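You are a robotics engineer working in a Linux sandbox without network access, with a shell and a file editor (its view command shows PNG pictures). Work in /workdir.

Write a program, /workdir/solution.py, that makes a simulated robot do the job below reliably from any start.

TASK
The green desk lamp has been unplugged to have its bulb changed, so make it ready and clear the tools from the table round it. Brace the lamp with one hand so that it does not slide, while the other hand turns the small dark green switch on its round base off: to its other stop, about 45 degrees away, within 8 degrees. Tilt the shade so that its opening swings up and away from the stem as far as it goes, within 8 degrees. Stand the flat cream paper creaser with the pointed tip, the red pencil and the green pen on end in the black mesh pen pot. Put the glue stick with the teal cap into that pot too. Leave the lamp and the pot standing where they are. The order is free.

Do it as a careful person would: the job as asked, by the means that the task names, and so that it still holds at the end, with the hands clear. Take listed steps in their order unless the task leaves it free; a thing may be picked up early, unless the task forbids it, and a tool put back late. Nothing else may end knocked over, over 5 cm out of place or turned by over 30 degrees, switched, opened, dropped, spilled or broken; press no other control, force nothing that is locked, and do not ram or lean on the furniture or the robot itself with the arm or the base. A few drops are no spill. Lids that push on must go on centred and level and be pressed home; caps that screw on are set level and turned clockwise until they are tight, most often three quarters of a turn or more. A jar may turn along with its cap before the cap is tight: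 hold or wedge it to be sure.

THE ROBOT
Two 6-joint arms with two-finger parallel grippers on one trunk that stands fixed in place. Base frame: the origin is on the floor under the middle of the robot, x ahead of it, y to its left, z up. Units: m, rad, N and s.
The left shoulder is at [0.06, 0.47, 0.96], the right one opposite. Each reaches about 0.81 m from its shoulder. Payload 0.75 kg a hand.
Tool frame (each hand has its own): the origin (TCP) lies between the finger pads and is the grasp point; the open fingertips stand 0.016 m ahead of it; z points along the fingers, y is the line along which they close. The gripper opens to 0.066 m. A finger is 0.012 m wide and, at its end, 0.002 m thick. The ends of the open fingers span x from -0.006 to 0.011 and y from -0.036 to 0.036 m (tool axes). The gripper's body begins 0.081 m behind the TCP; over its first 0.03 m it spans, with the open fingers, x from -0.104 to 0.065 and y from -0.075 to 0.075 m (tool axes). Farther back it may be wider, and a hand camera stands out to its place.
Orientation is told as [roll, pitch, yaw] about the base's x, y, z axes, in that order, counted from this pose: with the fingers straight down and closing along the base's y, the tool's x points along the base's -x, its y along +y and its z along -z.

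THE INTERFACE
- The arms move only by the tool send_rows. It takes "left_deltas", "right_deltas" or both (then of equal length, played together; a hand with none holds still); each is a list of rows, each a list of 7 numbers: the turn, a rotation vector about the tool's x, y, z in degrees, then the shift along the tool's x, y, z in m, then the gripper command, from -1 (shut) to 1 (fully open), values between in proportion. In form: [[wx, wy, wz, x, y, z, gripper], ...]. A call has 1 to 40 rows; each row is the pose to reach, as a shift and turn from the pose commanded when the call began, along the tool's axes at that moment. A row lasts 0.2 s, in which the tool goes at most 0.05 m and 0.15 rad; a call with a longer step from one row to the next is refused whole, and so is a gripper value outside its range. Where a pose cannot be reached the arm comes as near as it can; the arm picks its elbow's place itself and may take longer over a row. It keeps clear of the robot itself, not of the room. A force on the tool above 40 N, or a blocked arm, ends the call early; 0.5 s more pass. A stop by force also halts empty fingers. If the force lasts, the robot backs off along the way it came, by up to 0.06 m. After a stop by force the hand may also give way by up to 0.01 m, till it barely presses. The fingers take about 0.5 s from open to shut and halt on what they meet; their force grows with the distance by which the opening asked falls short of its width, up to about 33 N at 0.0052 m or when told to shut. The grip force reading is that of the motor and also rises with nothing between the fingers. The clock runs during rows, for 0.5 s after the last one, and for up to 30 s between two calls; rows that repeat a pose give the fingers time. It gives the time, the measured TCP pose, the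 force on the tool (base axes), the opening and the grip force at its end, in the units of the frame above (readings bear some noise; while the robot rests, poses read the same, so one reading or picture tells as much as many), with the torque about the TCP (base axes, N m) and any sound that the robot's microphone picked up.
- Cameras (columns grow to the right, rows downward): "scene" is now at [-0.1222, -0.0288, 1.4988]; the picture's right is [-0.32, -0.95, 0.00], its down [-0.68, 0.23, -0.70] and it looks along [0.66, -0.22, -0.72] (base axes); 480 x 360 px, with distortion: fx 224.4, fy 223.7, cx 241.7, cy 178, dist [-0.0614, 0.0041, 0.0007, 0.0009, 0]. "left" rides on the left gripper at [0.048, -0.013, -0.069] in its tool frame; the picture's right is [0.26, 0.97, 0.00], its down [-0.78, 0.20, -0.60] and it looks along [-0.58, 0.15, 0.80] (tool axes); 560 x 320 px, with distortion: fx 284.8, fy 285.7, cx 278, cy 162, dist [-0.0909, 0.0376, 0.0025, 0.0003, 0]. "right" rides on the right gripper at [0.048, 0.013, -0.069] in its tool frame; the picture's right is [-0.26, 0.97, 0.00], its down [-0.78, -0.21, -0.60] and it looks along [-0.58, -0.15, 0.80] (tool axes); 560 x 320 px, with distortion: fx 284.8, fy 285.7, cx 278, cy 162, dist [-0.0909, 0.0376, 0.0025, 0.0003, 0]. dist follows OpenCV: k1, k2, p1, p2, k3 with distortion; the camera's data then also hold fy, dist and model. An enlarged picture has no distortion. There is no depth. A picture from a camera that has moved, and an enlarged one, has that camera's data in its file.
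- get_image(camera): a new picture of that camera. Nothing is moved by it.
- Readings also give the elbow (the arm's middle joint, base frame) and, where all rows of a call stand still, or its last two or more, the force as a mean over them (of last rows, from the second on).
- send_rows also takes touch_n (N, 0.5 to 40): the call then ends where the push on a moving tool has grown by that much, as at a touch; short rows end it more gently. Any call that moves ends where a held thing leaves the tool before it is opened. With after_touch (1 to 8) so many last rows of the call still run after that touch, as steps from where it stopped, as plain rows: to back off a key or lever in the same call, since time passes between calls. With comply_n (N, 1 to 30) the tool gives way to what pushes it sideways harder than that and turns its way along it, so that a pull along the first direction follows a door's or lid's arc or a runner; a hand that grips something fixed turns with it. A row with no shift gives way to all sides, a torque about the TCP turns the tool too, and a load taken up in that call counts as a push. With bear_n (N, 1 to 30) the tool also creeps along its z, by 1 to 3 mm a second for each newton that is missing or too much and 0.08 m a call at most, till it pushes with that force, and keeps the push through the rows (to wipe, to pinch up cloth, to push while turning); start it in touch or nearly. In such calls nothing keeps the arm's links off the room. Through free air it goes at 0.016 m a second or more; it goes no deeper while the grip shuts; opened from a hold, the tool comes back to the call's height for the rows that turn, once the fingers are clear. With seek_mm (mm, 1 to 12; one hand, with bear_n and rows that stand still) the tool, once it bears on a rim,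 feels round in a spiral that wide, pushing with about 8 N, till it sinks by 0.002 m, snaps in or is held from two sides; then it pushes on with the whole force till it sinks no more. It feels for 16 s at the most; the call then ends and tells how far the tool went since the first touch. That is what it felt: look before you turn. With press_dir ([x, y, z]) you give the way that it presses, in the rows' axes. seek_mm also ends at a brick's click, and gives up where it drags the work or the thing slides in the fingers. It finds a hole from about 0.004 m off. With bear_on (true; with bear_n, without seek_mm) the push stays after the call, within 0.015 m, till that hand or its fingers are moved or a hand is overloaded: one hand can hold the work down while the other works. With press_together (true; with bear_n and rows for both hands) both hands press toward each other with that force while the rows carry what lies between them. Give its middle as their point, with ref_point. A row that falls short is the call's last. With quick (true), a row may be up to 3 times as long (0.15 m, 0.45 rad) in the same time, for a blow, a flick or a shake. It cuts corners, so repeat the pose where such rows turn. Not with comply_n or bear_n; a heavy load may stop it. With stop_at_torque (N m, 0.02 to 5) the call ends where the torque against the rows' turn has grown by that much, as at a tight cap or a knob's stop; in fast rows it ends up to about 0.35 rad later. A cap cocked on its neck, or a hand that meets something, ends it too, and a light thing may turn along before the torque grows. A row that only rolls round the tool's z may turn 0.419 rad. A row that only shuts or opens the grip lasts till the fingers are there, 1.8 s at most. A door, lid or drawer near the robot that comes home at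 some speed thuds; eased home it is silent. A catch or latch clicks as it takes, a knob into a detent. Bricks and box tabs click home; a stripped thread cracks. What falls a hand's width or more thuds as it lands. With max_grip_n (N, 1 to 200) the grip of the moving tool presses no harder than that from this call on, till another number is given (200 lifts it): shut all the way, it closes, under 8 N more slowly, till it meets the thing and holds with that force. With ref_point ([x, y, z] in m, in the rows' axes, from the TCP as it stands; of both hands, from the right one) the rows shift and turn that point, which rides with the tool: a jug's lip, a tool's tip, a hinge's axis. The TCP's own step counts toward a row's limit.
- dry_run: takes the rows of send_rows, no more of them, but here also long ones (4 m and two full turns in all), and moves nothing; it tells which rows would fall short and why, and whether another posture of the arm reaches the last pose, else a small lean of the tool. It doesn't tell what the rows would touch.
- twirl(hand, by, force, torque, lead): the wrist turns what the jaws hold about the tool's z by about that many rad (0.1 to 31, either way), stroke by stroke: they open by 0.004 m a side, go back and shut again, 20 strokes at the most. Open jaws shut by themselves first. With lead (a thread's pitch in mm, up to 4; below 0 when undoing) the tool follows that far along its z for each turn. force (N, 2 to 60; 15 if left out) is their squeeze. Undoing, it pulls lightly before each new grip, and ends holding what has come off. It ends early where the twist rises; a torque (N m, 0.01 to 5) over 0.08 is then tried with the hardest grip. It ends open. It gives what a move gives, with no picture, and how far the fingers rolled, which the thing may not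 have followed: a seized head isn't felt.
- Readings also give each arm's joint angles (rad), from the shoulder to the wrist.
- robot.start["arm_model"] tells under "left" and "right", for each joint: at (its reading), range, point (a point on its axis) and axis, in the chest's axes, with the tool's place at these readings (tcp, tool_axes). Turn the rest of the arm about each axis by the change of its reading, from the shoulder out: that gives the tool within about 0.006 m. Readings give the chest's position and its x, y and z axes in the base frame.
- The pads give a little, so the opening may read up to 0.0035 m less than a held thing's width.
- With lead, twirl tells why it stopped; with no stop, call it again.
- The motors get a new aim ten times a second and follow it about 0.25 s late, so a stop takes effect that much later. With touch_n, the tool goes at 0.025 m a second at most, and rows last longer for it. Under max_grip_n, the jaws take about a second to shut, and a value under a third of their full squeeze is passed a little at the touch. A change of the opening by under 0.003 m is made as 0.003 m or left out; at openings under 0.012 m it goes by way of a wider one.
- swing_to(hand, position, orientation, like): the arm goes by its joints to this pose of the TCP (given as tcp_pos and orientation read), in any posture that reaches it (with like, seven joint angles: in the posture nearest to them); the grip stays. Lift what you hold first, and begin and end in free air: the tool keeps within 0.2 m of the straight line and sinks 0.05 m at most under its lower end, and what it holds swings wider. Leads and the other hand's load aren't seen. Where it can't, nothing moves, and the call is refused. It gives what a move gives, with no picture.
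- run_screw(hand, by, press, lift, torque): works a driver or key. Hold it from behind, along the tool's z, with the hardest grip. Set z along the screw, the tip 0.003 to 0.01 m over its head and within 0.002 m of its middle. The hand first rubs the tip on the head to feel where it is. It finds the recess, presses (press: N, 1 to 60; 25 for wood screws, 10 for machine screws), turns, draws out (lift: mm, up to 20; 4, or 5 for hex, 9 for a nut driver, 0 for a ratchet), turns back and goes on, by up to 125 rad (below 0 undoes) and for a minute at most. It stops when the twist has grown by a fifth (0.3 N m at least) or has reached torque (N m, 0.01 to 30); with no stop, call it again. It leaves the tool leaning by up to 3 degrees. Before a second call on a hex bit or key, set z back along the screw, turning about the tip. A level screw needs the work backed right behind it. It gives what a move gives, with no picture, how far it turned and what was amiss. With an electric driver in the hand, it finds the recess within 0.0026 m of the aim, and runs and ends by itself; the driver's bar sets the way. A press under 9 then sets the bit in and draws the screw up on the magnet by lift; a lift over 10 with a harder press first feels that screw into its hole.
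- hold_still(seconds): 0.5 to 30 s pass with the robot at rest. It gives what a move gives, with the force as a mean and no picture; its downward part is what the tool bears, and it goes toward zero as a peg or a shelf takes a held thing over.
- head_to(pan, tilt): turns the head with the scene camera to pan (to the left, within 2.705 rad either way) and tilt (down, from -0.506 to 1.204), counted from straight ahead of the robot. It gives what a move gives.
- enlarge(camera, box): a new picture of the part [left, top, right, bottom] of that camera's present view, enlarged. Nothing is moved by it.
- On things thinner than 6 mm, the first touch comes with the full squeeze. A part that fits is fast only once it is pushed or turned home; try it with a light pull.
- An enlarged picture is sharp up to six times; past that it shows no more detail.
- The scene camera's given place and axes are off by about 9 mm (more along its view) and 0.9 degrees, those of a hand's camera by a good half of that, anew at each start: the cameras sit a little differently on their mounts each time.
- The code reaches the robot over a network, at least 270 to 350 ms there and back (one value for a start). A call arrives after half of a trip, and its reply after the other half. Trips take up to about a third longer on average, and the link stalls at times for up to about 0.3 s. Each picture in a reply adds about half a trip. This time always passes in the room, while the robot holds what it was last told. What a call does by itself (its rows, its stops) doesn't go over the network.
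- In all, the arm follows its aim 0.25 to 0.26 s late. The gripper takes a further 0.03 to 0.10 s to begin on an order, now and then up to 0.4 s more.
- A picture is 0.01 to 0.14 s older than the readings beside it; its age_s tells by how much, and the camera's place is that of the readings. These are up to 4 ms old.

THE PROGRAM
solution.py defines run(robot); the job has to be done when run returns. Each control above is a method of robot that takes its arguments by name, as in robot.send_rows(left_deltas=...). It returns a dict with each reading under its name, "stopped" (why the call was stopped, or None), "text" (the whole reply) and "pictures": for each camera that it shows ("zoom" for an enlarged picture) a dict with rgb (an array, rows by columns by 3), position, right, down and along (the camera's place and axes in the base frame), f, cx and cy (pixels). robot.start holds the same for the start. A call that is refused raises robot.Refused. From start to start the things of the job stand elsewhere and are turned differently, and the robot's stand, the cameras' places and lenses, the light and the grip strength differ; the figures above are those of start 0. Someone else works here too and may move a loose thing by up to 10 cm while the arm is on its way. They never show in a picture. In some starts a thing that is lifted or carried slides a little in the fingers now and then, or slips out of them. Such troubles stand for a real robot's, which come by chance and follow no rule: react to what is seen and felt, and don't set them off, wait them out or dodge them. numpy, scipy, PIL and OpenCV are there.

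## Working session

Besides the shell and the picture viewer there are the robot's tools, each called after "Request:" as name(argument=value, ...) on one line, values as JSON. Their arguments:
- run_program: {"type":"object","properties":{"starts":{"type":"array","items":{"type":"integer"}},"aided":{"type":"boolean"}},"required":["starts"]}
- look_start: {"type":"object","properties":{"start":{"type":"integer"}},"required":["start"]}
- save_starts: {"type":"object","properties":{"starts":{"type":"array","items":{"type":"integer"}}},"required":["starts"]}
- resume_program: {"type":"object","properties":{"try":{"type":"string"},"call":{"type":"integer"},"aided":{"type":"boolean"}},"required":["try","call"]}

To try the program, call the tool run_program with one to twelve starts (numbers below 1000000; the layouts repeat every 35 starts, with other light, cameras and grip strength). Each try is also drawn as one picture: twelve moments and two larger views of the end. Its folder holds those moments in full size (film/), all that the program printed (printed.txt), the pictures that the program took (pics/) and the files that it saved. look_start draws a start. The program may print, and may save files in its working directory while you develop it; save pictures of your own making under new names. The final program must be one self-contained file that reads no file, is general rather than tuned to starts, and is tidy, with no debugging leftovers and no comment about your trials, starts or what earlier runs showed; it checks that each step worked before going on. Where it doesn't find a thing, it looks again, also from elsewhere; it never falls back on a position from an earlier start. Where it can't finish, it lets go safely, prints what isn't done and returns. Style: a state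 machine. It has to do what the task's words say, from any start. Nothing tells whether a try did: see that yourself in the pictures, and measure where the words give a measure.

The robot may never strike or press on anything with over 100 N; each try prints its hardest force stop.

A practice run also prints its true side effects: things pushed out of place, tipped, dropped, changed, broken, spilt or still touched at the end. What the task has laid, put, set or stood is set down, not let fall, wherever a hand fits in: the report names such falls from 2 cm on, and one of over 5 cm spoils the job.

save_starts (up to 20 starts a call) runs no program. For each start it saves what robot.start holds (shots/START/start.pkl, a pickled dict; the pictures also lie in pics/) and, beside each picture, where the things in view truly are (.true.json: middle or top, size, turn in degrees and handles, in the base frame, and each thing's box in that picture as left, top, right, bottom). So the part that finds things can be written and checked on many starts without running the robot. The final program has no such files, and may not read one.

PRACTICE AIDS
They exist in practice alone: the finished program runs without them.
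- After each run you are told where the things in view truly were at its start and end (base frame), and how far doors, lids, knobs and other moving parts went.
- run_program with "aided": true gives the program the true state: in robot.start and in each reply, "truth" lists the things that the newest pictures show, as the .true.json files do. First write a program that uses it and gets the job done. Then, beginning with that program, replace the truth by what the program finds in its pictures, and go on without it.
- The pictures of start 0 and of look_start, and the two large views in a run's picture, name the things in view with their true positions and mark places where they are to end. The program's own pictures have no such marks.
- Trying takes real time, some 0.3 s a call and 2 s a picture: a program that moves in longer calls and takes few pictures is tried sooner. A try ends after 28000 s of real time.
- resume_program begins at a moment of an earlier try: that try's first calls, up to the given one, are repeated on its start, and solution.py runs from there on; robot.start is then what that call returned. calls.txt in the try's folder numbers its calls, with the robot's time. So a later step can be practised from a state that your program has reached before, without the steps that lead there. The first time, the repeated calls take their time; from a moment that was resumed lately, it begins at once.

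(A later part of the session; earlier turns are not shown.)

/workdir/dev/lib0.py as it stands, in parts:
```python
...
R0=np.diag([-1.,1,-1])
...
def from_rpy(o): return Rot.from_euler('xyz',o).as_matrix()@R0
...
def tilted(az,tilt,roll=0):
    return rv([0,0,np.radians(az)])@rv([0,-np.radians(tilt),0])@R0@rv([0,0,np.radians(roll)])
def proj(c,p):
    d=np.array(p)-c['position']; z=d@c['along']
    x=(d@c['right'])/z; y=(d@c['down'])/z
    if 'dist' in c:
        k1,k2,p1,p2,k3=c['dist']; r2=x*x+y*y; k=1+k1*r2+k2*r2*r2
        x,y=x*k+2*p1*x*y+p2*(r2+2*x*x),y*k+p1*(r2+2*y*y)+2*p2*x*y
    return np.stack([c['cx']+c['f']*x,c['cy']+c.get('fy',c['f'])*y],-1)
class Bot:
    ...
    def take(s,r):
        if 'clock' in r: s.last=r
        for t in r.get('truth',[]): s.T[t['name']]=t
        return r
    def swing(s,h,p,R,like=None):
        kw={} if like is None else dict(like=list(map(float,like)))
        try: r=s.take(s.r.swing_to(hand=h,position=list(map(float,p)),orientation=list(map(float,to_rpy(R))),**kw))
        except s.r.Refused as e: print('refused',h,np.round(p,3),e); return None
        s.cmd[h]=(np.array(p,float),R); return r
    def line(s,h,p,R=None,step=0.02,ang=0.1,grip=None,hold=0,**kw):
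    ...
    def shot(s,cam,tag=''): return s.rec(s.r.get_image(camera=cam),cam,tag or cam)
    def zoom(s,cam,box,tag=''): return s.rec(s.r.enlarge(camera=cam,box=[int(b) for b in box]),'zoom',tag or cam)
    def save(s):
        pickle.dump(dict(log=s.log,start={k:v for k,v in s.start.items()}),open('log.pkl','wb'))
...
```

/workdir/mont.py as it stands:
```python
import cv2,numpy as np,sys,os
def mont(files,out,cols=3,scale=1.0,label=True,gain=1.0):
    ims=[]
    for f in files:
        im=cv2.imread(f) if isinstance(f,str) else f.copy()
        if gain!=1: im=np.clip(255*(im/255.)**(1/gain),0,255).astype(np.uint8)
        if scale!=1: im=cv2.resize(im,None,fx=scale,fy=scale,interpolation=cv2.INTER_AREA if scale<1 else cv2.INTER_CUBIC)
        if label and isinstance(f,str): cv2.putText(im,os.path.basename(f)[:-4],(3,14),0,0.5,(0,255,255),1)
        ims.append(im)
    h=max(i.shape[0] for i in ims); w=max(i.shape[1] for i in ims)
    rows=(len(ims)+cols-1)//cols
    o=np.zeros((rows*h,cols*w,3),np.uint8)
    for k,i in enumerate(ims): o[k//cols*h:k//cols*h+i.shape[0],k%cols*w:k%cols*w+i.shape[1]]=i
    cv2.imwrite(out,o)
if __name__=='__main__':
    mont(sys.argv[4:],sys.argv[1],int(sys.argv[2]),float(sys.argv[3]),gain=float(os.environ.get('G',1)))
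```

View /workdir/v/a.png

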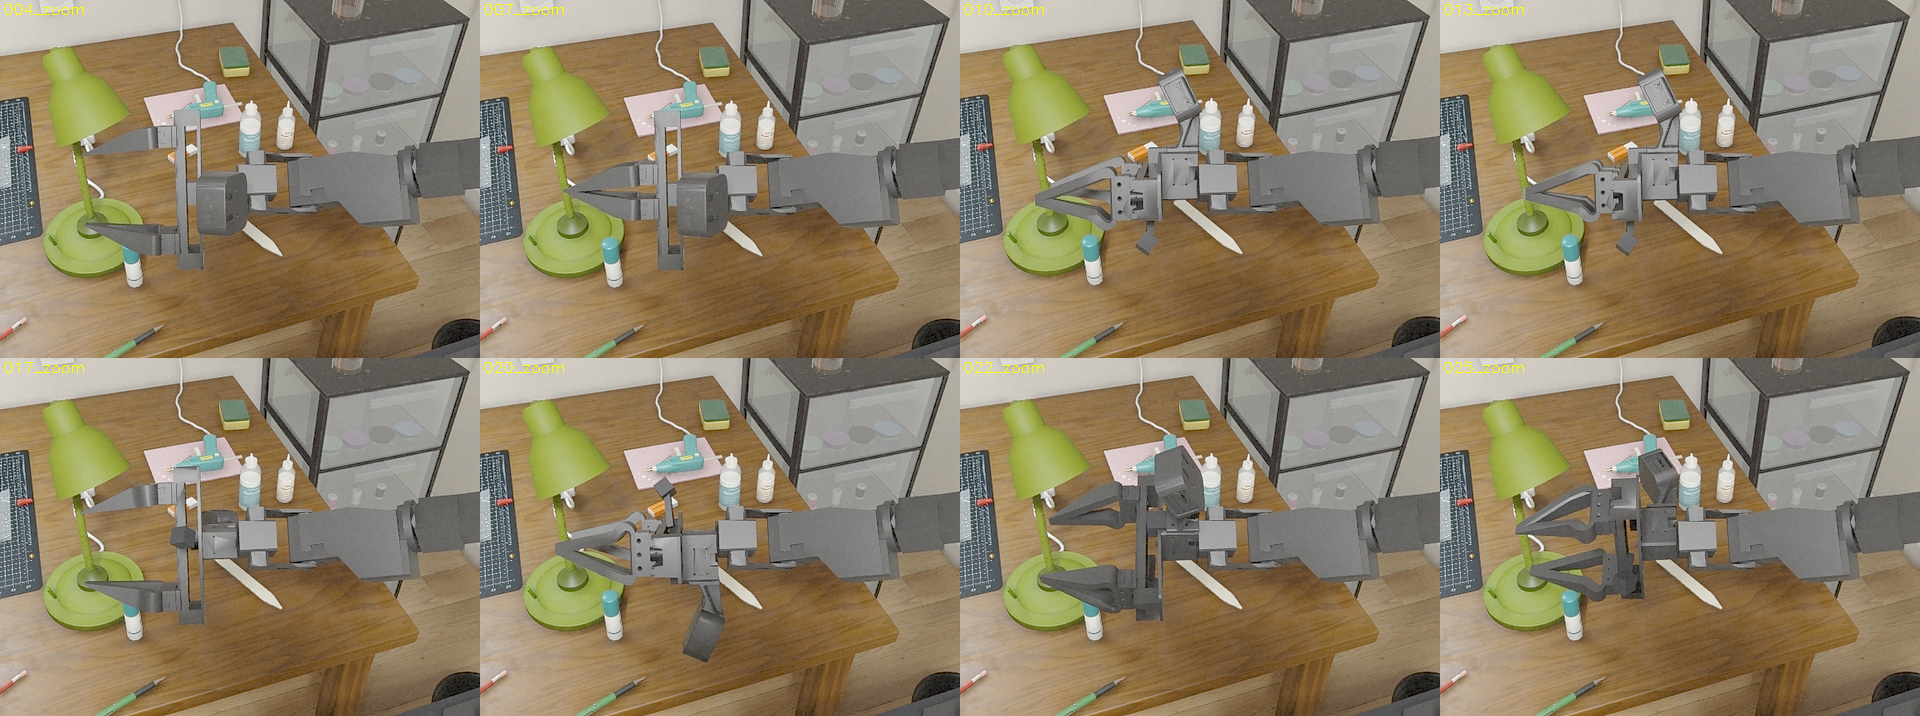

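```bash
cd /workdir; cat > dev/g.py <<'E'
import sys; sys.path.insert(0,'/workdir/dev'); sys.path.insert(0,'/workdir')
from lib0 import *; from mont import mont
L=pickle.load(open('runs/004_start2/log.pkl','rb'))['log']
out=[]
for k,ax in[(1,1),(3,0),(6,0)]:
    e=L[k]; c=e['pic']; p=np.array(e['state']['right_tcp_pos']); R=from_rpy(e['state']['right_orientation'])
    zs=np.arange(0.05,-0.42,-0.0005); us=np.arange(-0.14,0.14,0.0005)
    Z,U=np.meshgrid(zs,us); P=p+Z[...,None]*R[:,2]+U[...,None]*R[:,ax]
    uv=proj(c,P).astype(np.float32); im=cv2.remap(c['rgb'][...,::-1].copy(),uv[...,0],uv[...,1],cv2.INTER_CUBIC)
    im=(255*(im/255.)**.5).astype(np.uint8)
    for z in np.arange(0.0,-0.42,-0.05):
        x=int((0.05-z)/0.0005); cv2.line(im,(x,0),(x,560),(0,0,255),1); cv2.putText(im,'%d'%round(z*1000),(x+2,12),0,.45,(255,0,0),1)
    for u in np.arange(-0.1,0.11,0.05):
        y=int((u+0.14)/0.0005); cv2.line(im,(0,y),(940,y),(0,0,255),1); cv2.putText(im,'%d'%round(u*1000),(2,y-2),0,.45,(255,0,0),1)
    out.append(im)
mont(out,'v/a.png',2)
E
python3 dev/g.py
```

```text
(no output)
```

View /workdir/v/a.png

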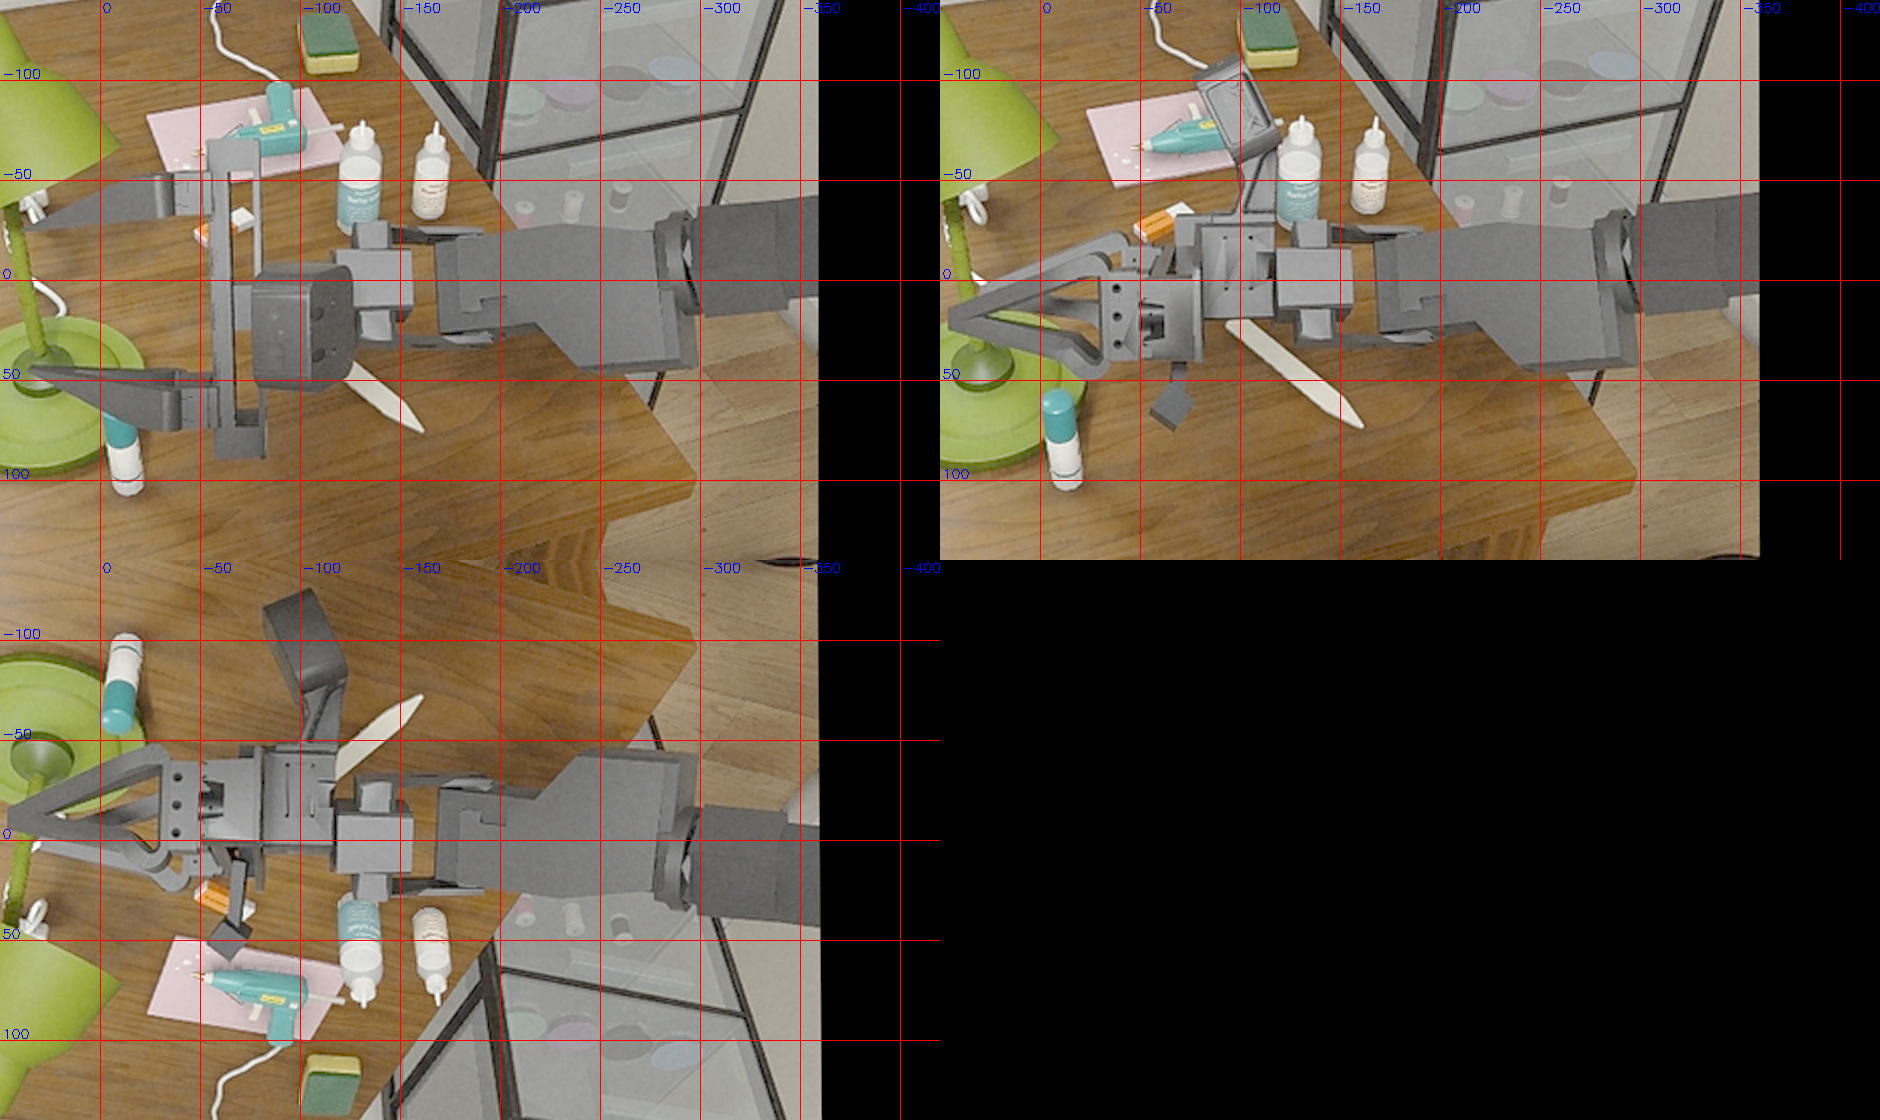

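```bash
cd /workdir; cat >> dev/lib0.py <<'E'
SIDE={'left':1,'right':-1}
L1,L2,L3,BEND=0.3059,0.300,0.1998,0.196
QLO=np.array([-3.054,-1.815,0.035,-3.054,-1.8326,-3.054]); QHI=np.array([3.054,1.2217,3.1067,3.054,2.199,3.054])
def Rz(a): c,s=np.cos(a),np.sin(a); return np.array([[c,-s,0],[s,c,0],[0,0,1.]])
def Ry(a): c,s=np.cos(a),np.sin(a); return np.array([[c,0,s],[0,1.,0],[-s,0,c]])
def shoulder(h): return np.array([0.06,0.47*SIDE[h],0.96])
def fk(h,q):
    m=-SIDE[h]; A=Rz(m*q[0]); e=shoulder(h)+L1*(A@Ry(q[1]+BEND))[:,2]
    F=A@Ry(q[1]+q[2]); w=e+L2*F[:,2]; R=F@Rz(m*q[3])@Ry(q[4])@Rz(m*q[5])
    return w+L3*R[:,2],R,e,w
def wrap(a): return (a+np.pi)%(2*np.pi)-np.pi
def ik(h,p,R,margin=0.03):
    m=-SIDE[h]; w=np.array(p)-L3*R[:,2]-shoulder(h); d=np.linalg.norm(w)
    if d>L1+L2-0.002 or d<0.1: return []
    az=np.arctan2(w[1],w[0]); el=np.arctan2(np.hypot(w[0],w[1]),w[2])
    a1=el-np.arccos((L1*L1+d*d-L2*L2)/(2*L1*d)); a2=el+np.arccos((L2*L2+d*d-L1*L1)/(2*L2*d))
    M=(Rz(az)@Ry(a2)).T@R
    b=np.arccos(np.clip(M[2,2],-1,1)); a=np.arctan2(M[1,2],M[0,2]); c=np.arctan2(M[2,1],-M[2,0])
    out=[]
    for q in([m*az,a1-BEND,a2-a1+BEND,m*a,b,m*c],[m*az,a1-BEND,a2-a1+BEND,wrap(m*a+np.pi),-b,wrap(m*c+np.pi)]):
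        q=np.array(q)
        if np.all(q>QLO+margin) and np.all(q<QHI-margin): out.append(q)
    return out
def q6(st,h): return np.delete(np.array(st[h+'_joint angles']),2)
def q7(q): return np.insert(q,2,0.)
E
cat > dev/e2.py <<'E'
def run(robot):
    b=Bot(robot); rng=np.random.default_rng(1)
    b.take(robot.head_to(pan=0.,tilt=0.85))
    c=b.shot('scene')
    for x in(0.33,0.5,0.7):
        for y in(-0.35,-0.12,0.12,0.35):
            u=proj(c,[x,y,0.75]); b.zoom('scene',[u[0]-48,u[1]-36,u[0]+48,u[1]+36],'map')
    for h in('right','left'):
        sd=SIDE[h]; n=0
        while n<14:
            p=np.array([rng.uniform(0.25,0.45),sd*rng.uniform(0.08,0.3),rng.uniform(0.92,0.98)])
            if p[0]>0.33 and abs(p[1])<0.22: continue
            az=np.degrees(np.arctan2(*(p-shoulder(h))[1::-1]))
            R=tilted(az+rng.uniform(-40,40),rng.uniform(-20,20),rng.uniform(-60,60))
            qs=ik(h,p,R)
            if not qs: continue
            q=min(qs,key=lambda q:abs(q[3]))
            if not b.swing(h,p,R,q7(q)): continue
            n+=1; b.shot(h)
        b.swing(h,[0.3,0.47*sd,1.16],R0)
    b.save()
E
cat dev/lib0.py dev/e2.py > solution.py; python3 - <<'E'
import sys; sys.path.insert(0,'/workdir/dev')
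from lib0 import *
for e in pickle.load(open('/workdir/runs/004_start2/log.pkl','rb'))['log']:
    st=e['state']; p,R,el,w=fk('right',q6(st,'right'))
    print(np.round((p-st['right_tcp_pos'])*1000,1),np.round(np.degrees(Rot.from_matrix(R.T@from_rpy(st['right_orientation'])).as_rotvec()),2),np.round(q6(st,'right'),2),[np.round(q,2) for q in ik('right',p,R)][:1])
E
```

```text
[ 0.  -0.1  0.3] [-0.01  0.09  0.04] [ 0.   -0.34  1.58  0.    1.9   0.  ] [array([ 0.  , -0.34,  1.58,  0.  ,  1.9 ,  0.  ])]
[-0.  -0.1 -0. ] [ 0.02 -0.    0.02] [ 0.9  -0.12  2.15 -0.71 -0.58 -0.25] [array([ 0.9 , -0.12,  2.15,  2.43,  0.58,  2.89])]
[ 0.5 -0.1 -0.3] [ 0.03 -0.06 -0.05] [ 0.9  -0.12  2.16 -0.7  -0.58 -0.26] [array([ 0.9 , -0.11,  2.16,  2.44,  0.58,  2.88])]
[0.6 0.1 0.3] [-0.11  0.04  0.06] [ 0.9  -0.12  2.16 -0.7  -0.59  1.31] [array([ 0.9 , -0.11,  2.16,  2.44,  0.59, -1.84])]
[ 0.5 -0.1 -0.6] [-0.09 -0.09  0.05] [ 0.9  -0.11  2.16 -0.71 -0.59  1.31] [array([ 0.9 , -0.11,  2.16,  2.43,  0.59, -1.83])]
[ 0.1  0.2 -0.3] [-0.02 -0.02 -0.03] [ 0.9  -0.11  2.16 -0.72 -0.59  2.9 ] [array([ 0.9 , -0.11,  2.16,  2.42,  0.59, -0.24])]
[ 0.3  0.  -0.3] [ 0.05 -0.01  0.13] [ 0.9  -0.11  2.16 -0.7  -0.58 -1.83] [array([ 0.9 , -0.11,  2.16,  2.44,  0.58,  1.31])]
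[ 0.7 -0.2  0.1] [-0.15 -0.06 -0.02] [ 0.9  -0.11  2.16 -0.7  -0.58  0.52] [array([ 0.9 , -0.11,  2.16,  2.44,  0.58, -2.62])]
[ 0.5 -0.2  0.2] [-0.06  0.03  0.01] [ 0.9  -0.11  2.16 -0.71 -0.59  2.1 ] [array([ 0.9 , -0.11,  2.16,  2.43,  0.59, -1.05])]
```

Request:
run_program(starts=[2,5], aided=true)

```text
start 2: the program ran to its end; ended at 74 s after 72 calls; force stops 0; side effects: none; picture: runs/005_start2/film.png
truly, at the start (base frame, m): green desk lamp middle [0.58, -0.03, 0.939], turned -90.0 degrees; lamp shade middle [0.542, -0.05, 1.063], turned to 0.1 degrees (shut -35.0, open 20.0); bone folder middle [0.519, -0.294, 0.752], turned -157.0 degrees; pen pot middle [0.508, 0.257, 0.799], turned 99.0 degrees; pencil middle [0.405, 0.169, 0.754], turned 120.0 degrees; pen middle [0.349, -0.038, 0.755], turned -72.0 degrees; glue stick middle [0.468, -0.079, 0.798], turned 4.0 degrees
truly, at the end (base frame, m): green desk lamp middle [0.58, -0.03, 0.939], turned -90.0 degrees; lamp switch middle [0.562, 0.039, 0.79], turned to 45.0 degrees (shut 0.0, open 45.0); lamp shade middle [0.542, -0.05, 1.063], turned to 0.1 degrees (shut -35.0, open 20.0); bone folder middle [0.519, -0.294, 0.752], turned -157.0 degrees; pen pot middle [0.508, 0.257, 0.799], turned 99.0 degrees; pencil middle [0.405, 0.169, 0.754], turned 120.0 degrees; pen middle [0.349, -0.038, 0.755], turned -72.0 degrees; glue stick middle [0.468, -0.079, 0.798], turned 4.0 degrees
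truly, parts that move: lamp shade turns from -35 (shut) to 20 (open) degrees: 0.1 at the start, 0.1 to 0.1 on the way, 0.1 at the end; lamp switch turns from 0 (shut) to 45 (open) degrees: 45 at the start, 45 to 45 on the way, 45 at the end

start 5: the program ran to its end; ended at 70 s after 72 calls; force stops 0; side effects: none; picture: runs/005_start5/film.png
truly, at the start (base frame, m): green desk lamp middle [0.59, -0.047, 0.939], turned -5.0 degrees; lamp switch middle [0.52, -0.058, 0.79], turned to 45.0 degrees (shut 0.0, open 45.0); lamp shade middle [0.606, -0.086, 1.063], turned to 0.0 degrees (shut -35.0, open 20.0); bone folder middle [0.462, -0.276, 0.752], turned 91.0 degrees; pen pot middle [0.517, 0.349, 0.799], turned 12.0 degrees; pencil middle [0.381, 0.317, 0.754], turned -68.0 degrees; pen middle [0.362, 0.074, 0.755], turned 110.0 degrees; glue stick middle [0.461, -0.102, 0.798], turned 0.0 degrees
truly, at the end (base frame, m): green desk lamp middle [0.59, -0.047, 0.939], turned -5.0 degrees; lamp switch middle [0.52, -0.058, 0.79], turned to 45.0 degrees (shut 0.0, open 45.0); lamp shade middle [0.606, -0.086, 1.063], turned to 0.0 degrees (shut -35.0, open 20.0); bone folder middle [0.462, -0.276, 0.752], turned 91.0 degrees; pen pot middle [0.517, 0.349, 0.799], turned 12.0 degrees; pencil middle [0.381, 0.317, 0.754], turned -68.0 degrees; pen middle [0.362, 0.074, 0.755], turned 110.0 degrees; glue stick middle [0.461, -0.102, 0.798], turned 0.0 degrees
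truly, parts that move: lamp switch turns from 0 (shut) to 45 (open) degrees: 45 at the start, 45 to 45 on the way, 45 at the end; lamp shade turns from -35 (shut) to 20 (open) degrees: 0 at the start, 0 to 0 on the way, 0 at the end
```

```bash
cd /workdir; python3 mont.py v/a.png 3 1 $(ls runs/005_start2/pics/*_right.png | sed -n 2,7p) $(ls runs/005_start5/pics/*_left.png | sed -n 2,4p)
```

```text
(no output)
```

View /workdir/v/a.png

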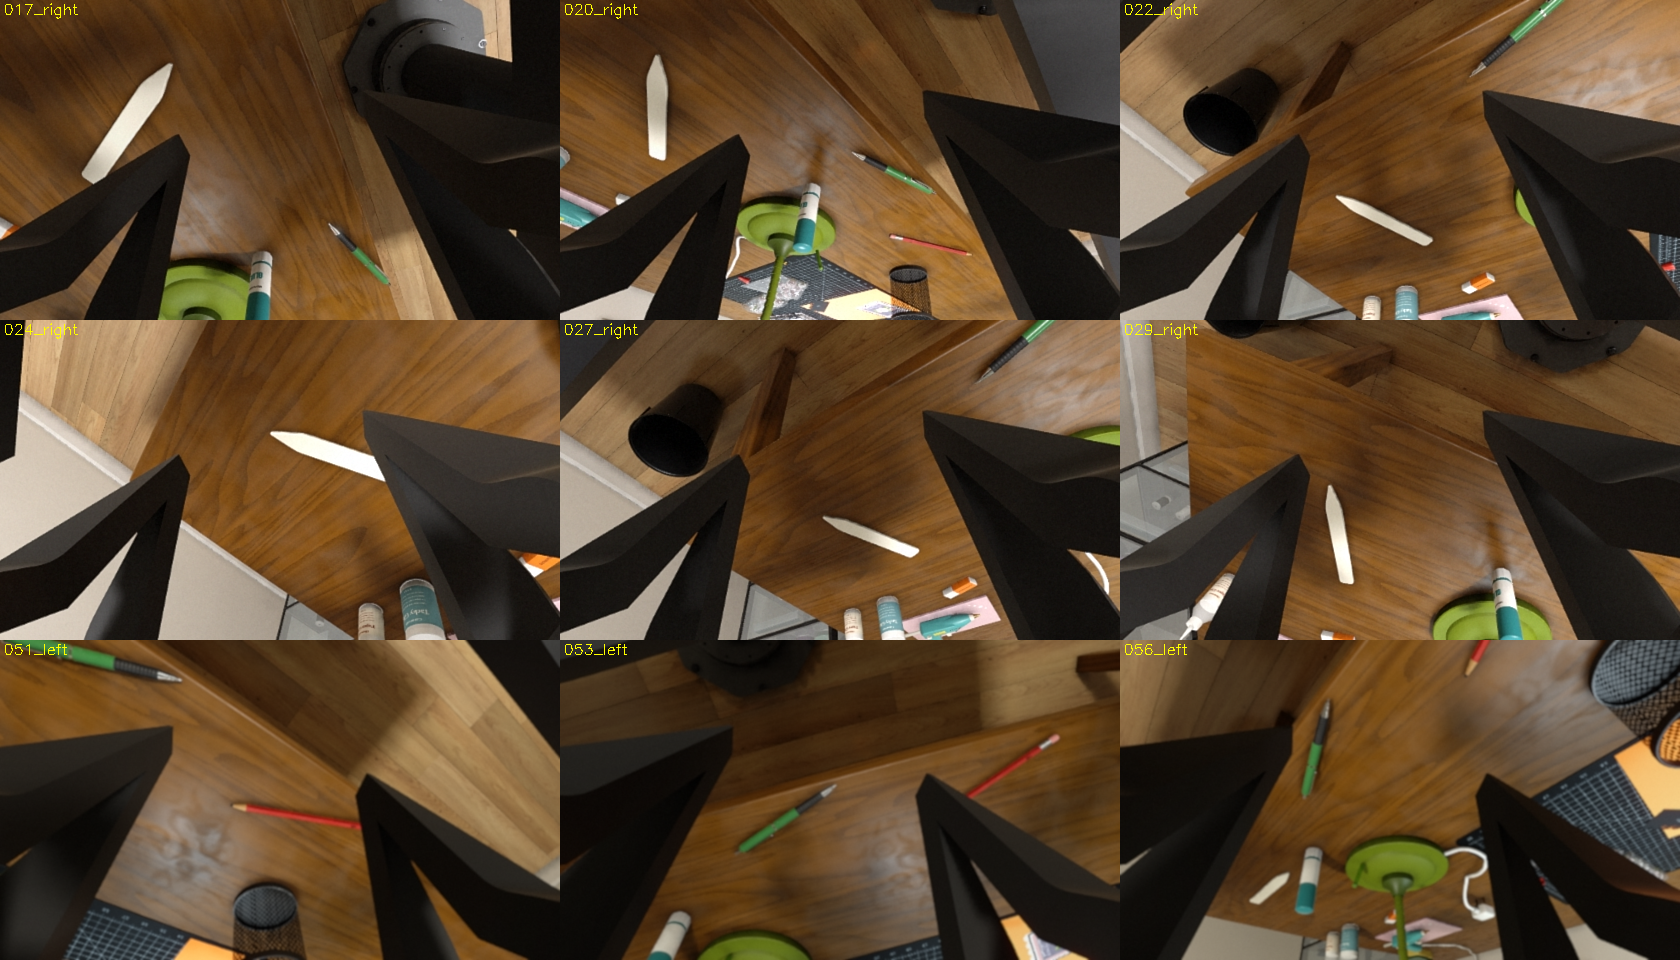

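```bash
cd /workdir; cat > dev/reg.py <<'E'
import sys; sys.path.insert(0,'/workdir/dev'); sys.path.insert(0,'/workdir')
from lib0 import *; from mont import mont
from scipy.optimize import least_squares
RES=0.001; X0,X1,Y0,Y1=0.15,0.85,-0.55,0.55
xs=np.arange(X1,X0,-RES); ys=np.arange(Y1,Y0,-RES)
GX,GY=np.meshgrid(xs,ys,indexing='ij'); G=np.stack([GX,GY,0*GX+0.75],-1)
def ortho(c):
    d=G-c['position']; z=d@c['along']; r=np.hypot(d@c['right'],d@c['down'])/np.maximum(z,1e-3)
    uv=proj(c,G).astype(np.float32); H,W=c['rgb'].shape[:2]
    ok=(z>0.02)&(r<1.4)&(uv[...,0]>1)&(uv[...,0]<W-2)&(uv[...,1]>1)&(uv[...,1]<H-2)
    im=cv2.remap(c['rgb'],uv[...,0],uv[...,1],cv2.INTER_LINEAR); im[~ok]=0
    return im,ok
def wood(im):
    f=cv2.GaussianBlur(im.astype(np.float32),(0,0),1.5)
    return (f[...,0]>f[...,1]*1.15)&(f[...,0]>f[...,2]*1.3)&(f[...,0]>30)&(f[...,0]<f[...,1]*2.6)
def band(im,m):
    g=np.log(im.astype(np.float32)@np.float32([.5,.4,.1])+5); m=cv2.erode(m.astype(np.uint8),np.ones((5,5))).astype(np.float32)
    bl=lambda s:cv2.GaussianBlur(g*m,(0,0),s)/(cv2.GaussianBlur(m,(0,0),s)+1e-4)
    b=(bl(1.0)-bl(4))*m
    return b/np.sqrt(cv2.GaussianBlur(b*b,(0,0),10)+1e-5),m
if __name__=='__main__':
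    L=pickle.load(open(sys.argv[1]+'/log.pkl','rb'))['log']
    acc=0;n=0
    for e in L:
        if e['tag']=='map':
            im,ok=ortho(e['pic']); w=cv2.distanceTransform(ok.astype(np.uint8),cv2.DIST_L2,3); acc=acc+im*w[...,None]; n=n+w
    M=(acc/np.maximum(n,1e-3)[...,None]).astype(np.uint8)
    b,m=band(M,wood(M))
    e=[e for e in L if e['tag']=='right'][0]; im,ok=ortho(e['pic']); b2,m2=band(im,wood(im)&ok)
    v=lambda b:cv2.cvtColor(np.clip(128+b*50,0,255).astype(np.uint8),8)
    mont([M[...,::-1],v(b),im[...,::-1],v(b2)],'v/a.png',2,0.85)
E
python3 dev/reg.py runs/005_start2
```

```text
(no output)
```

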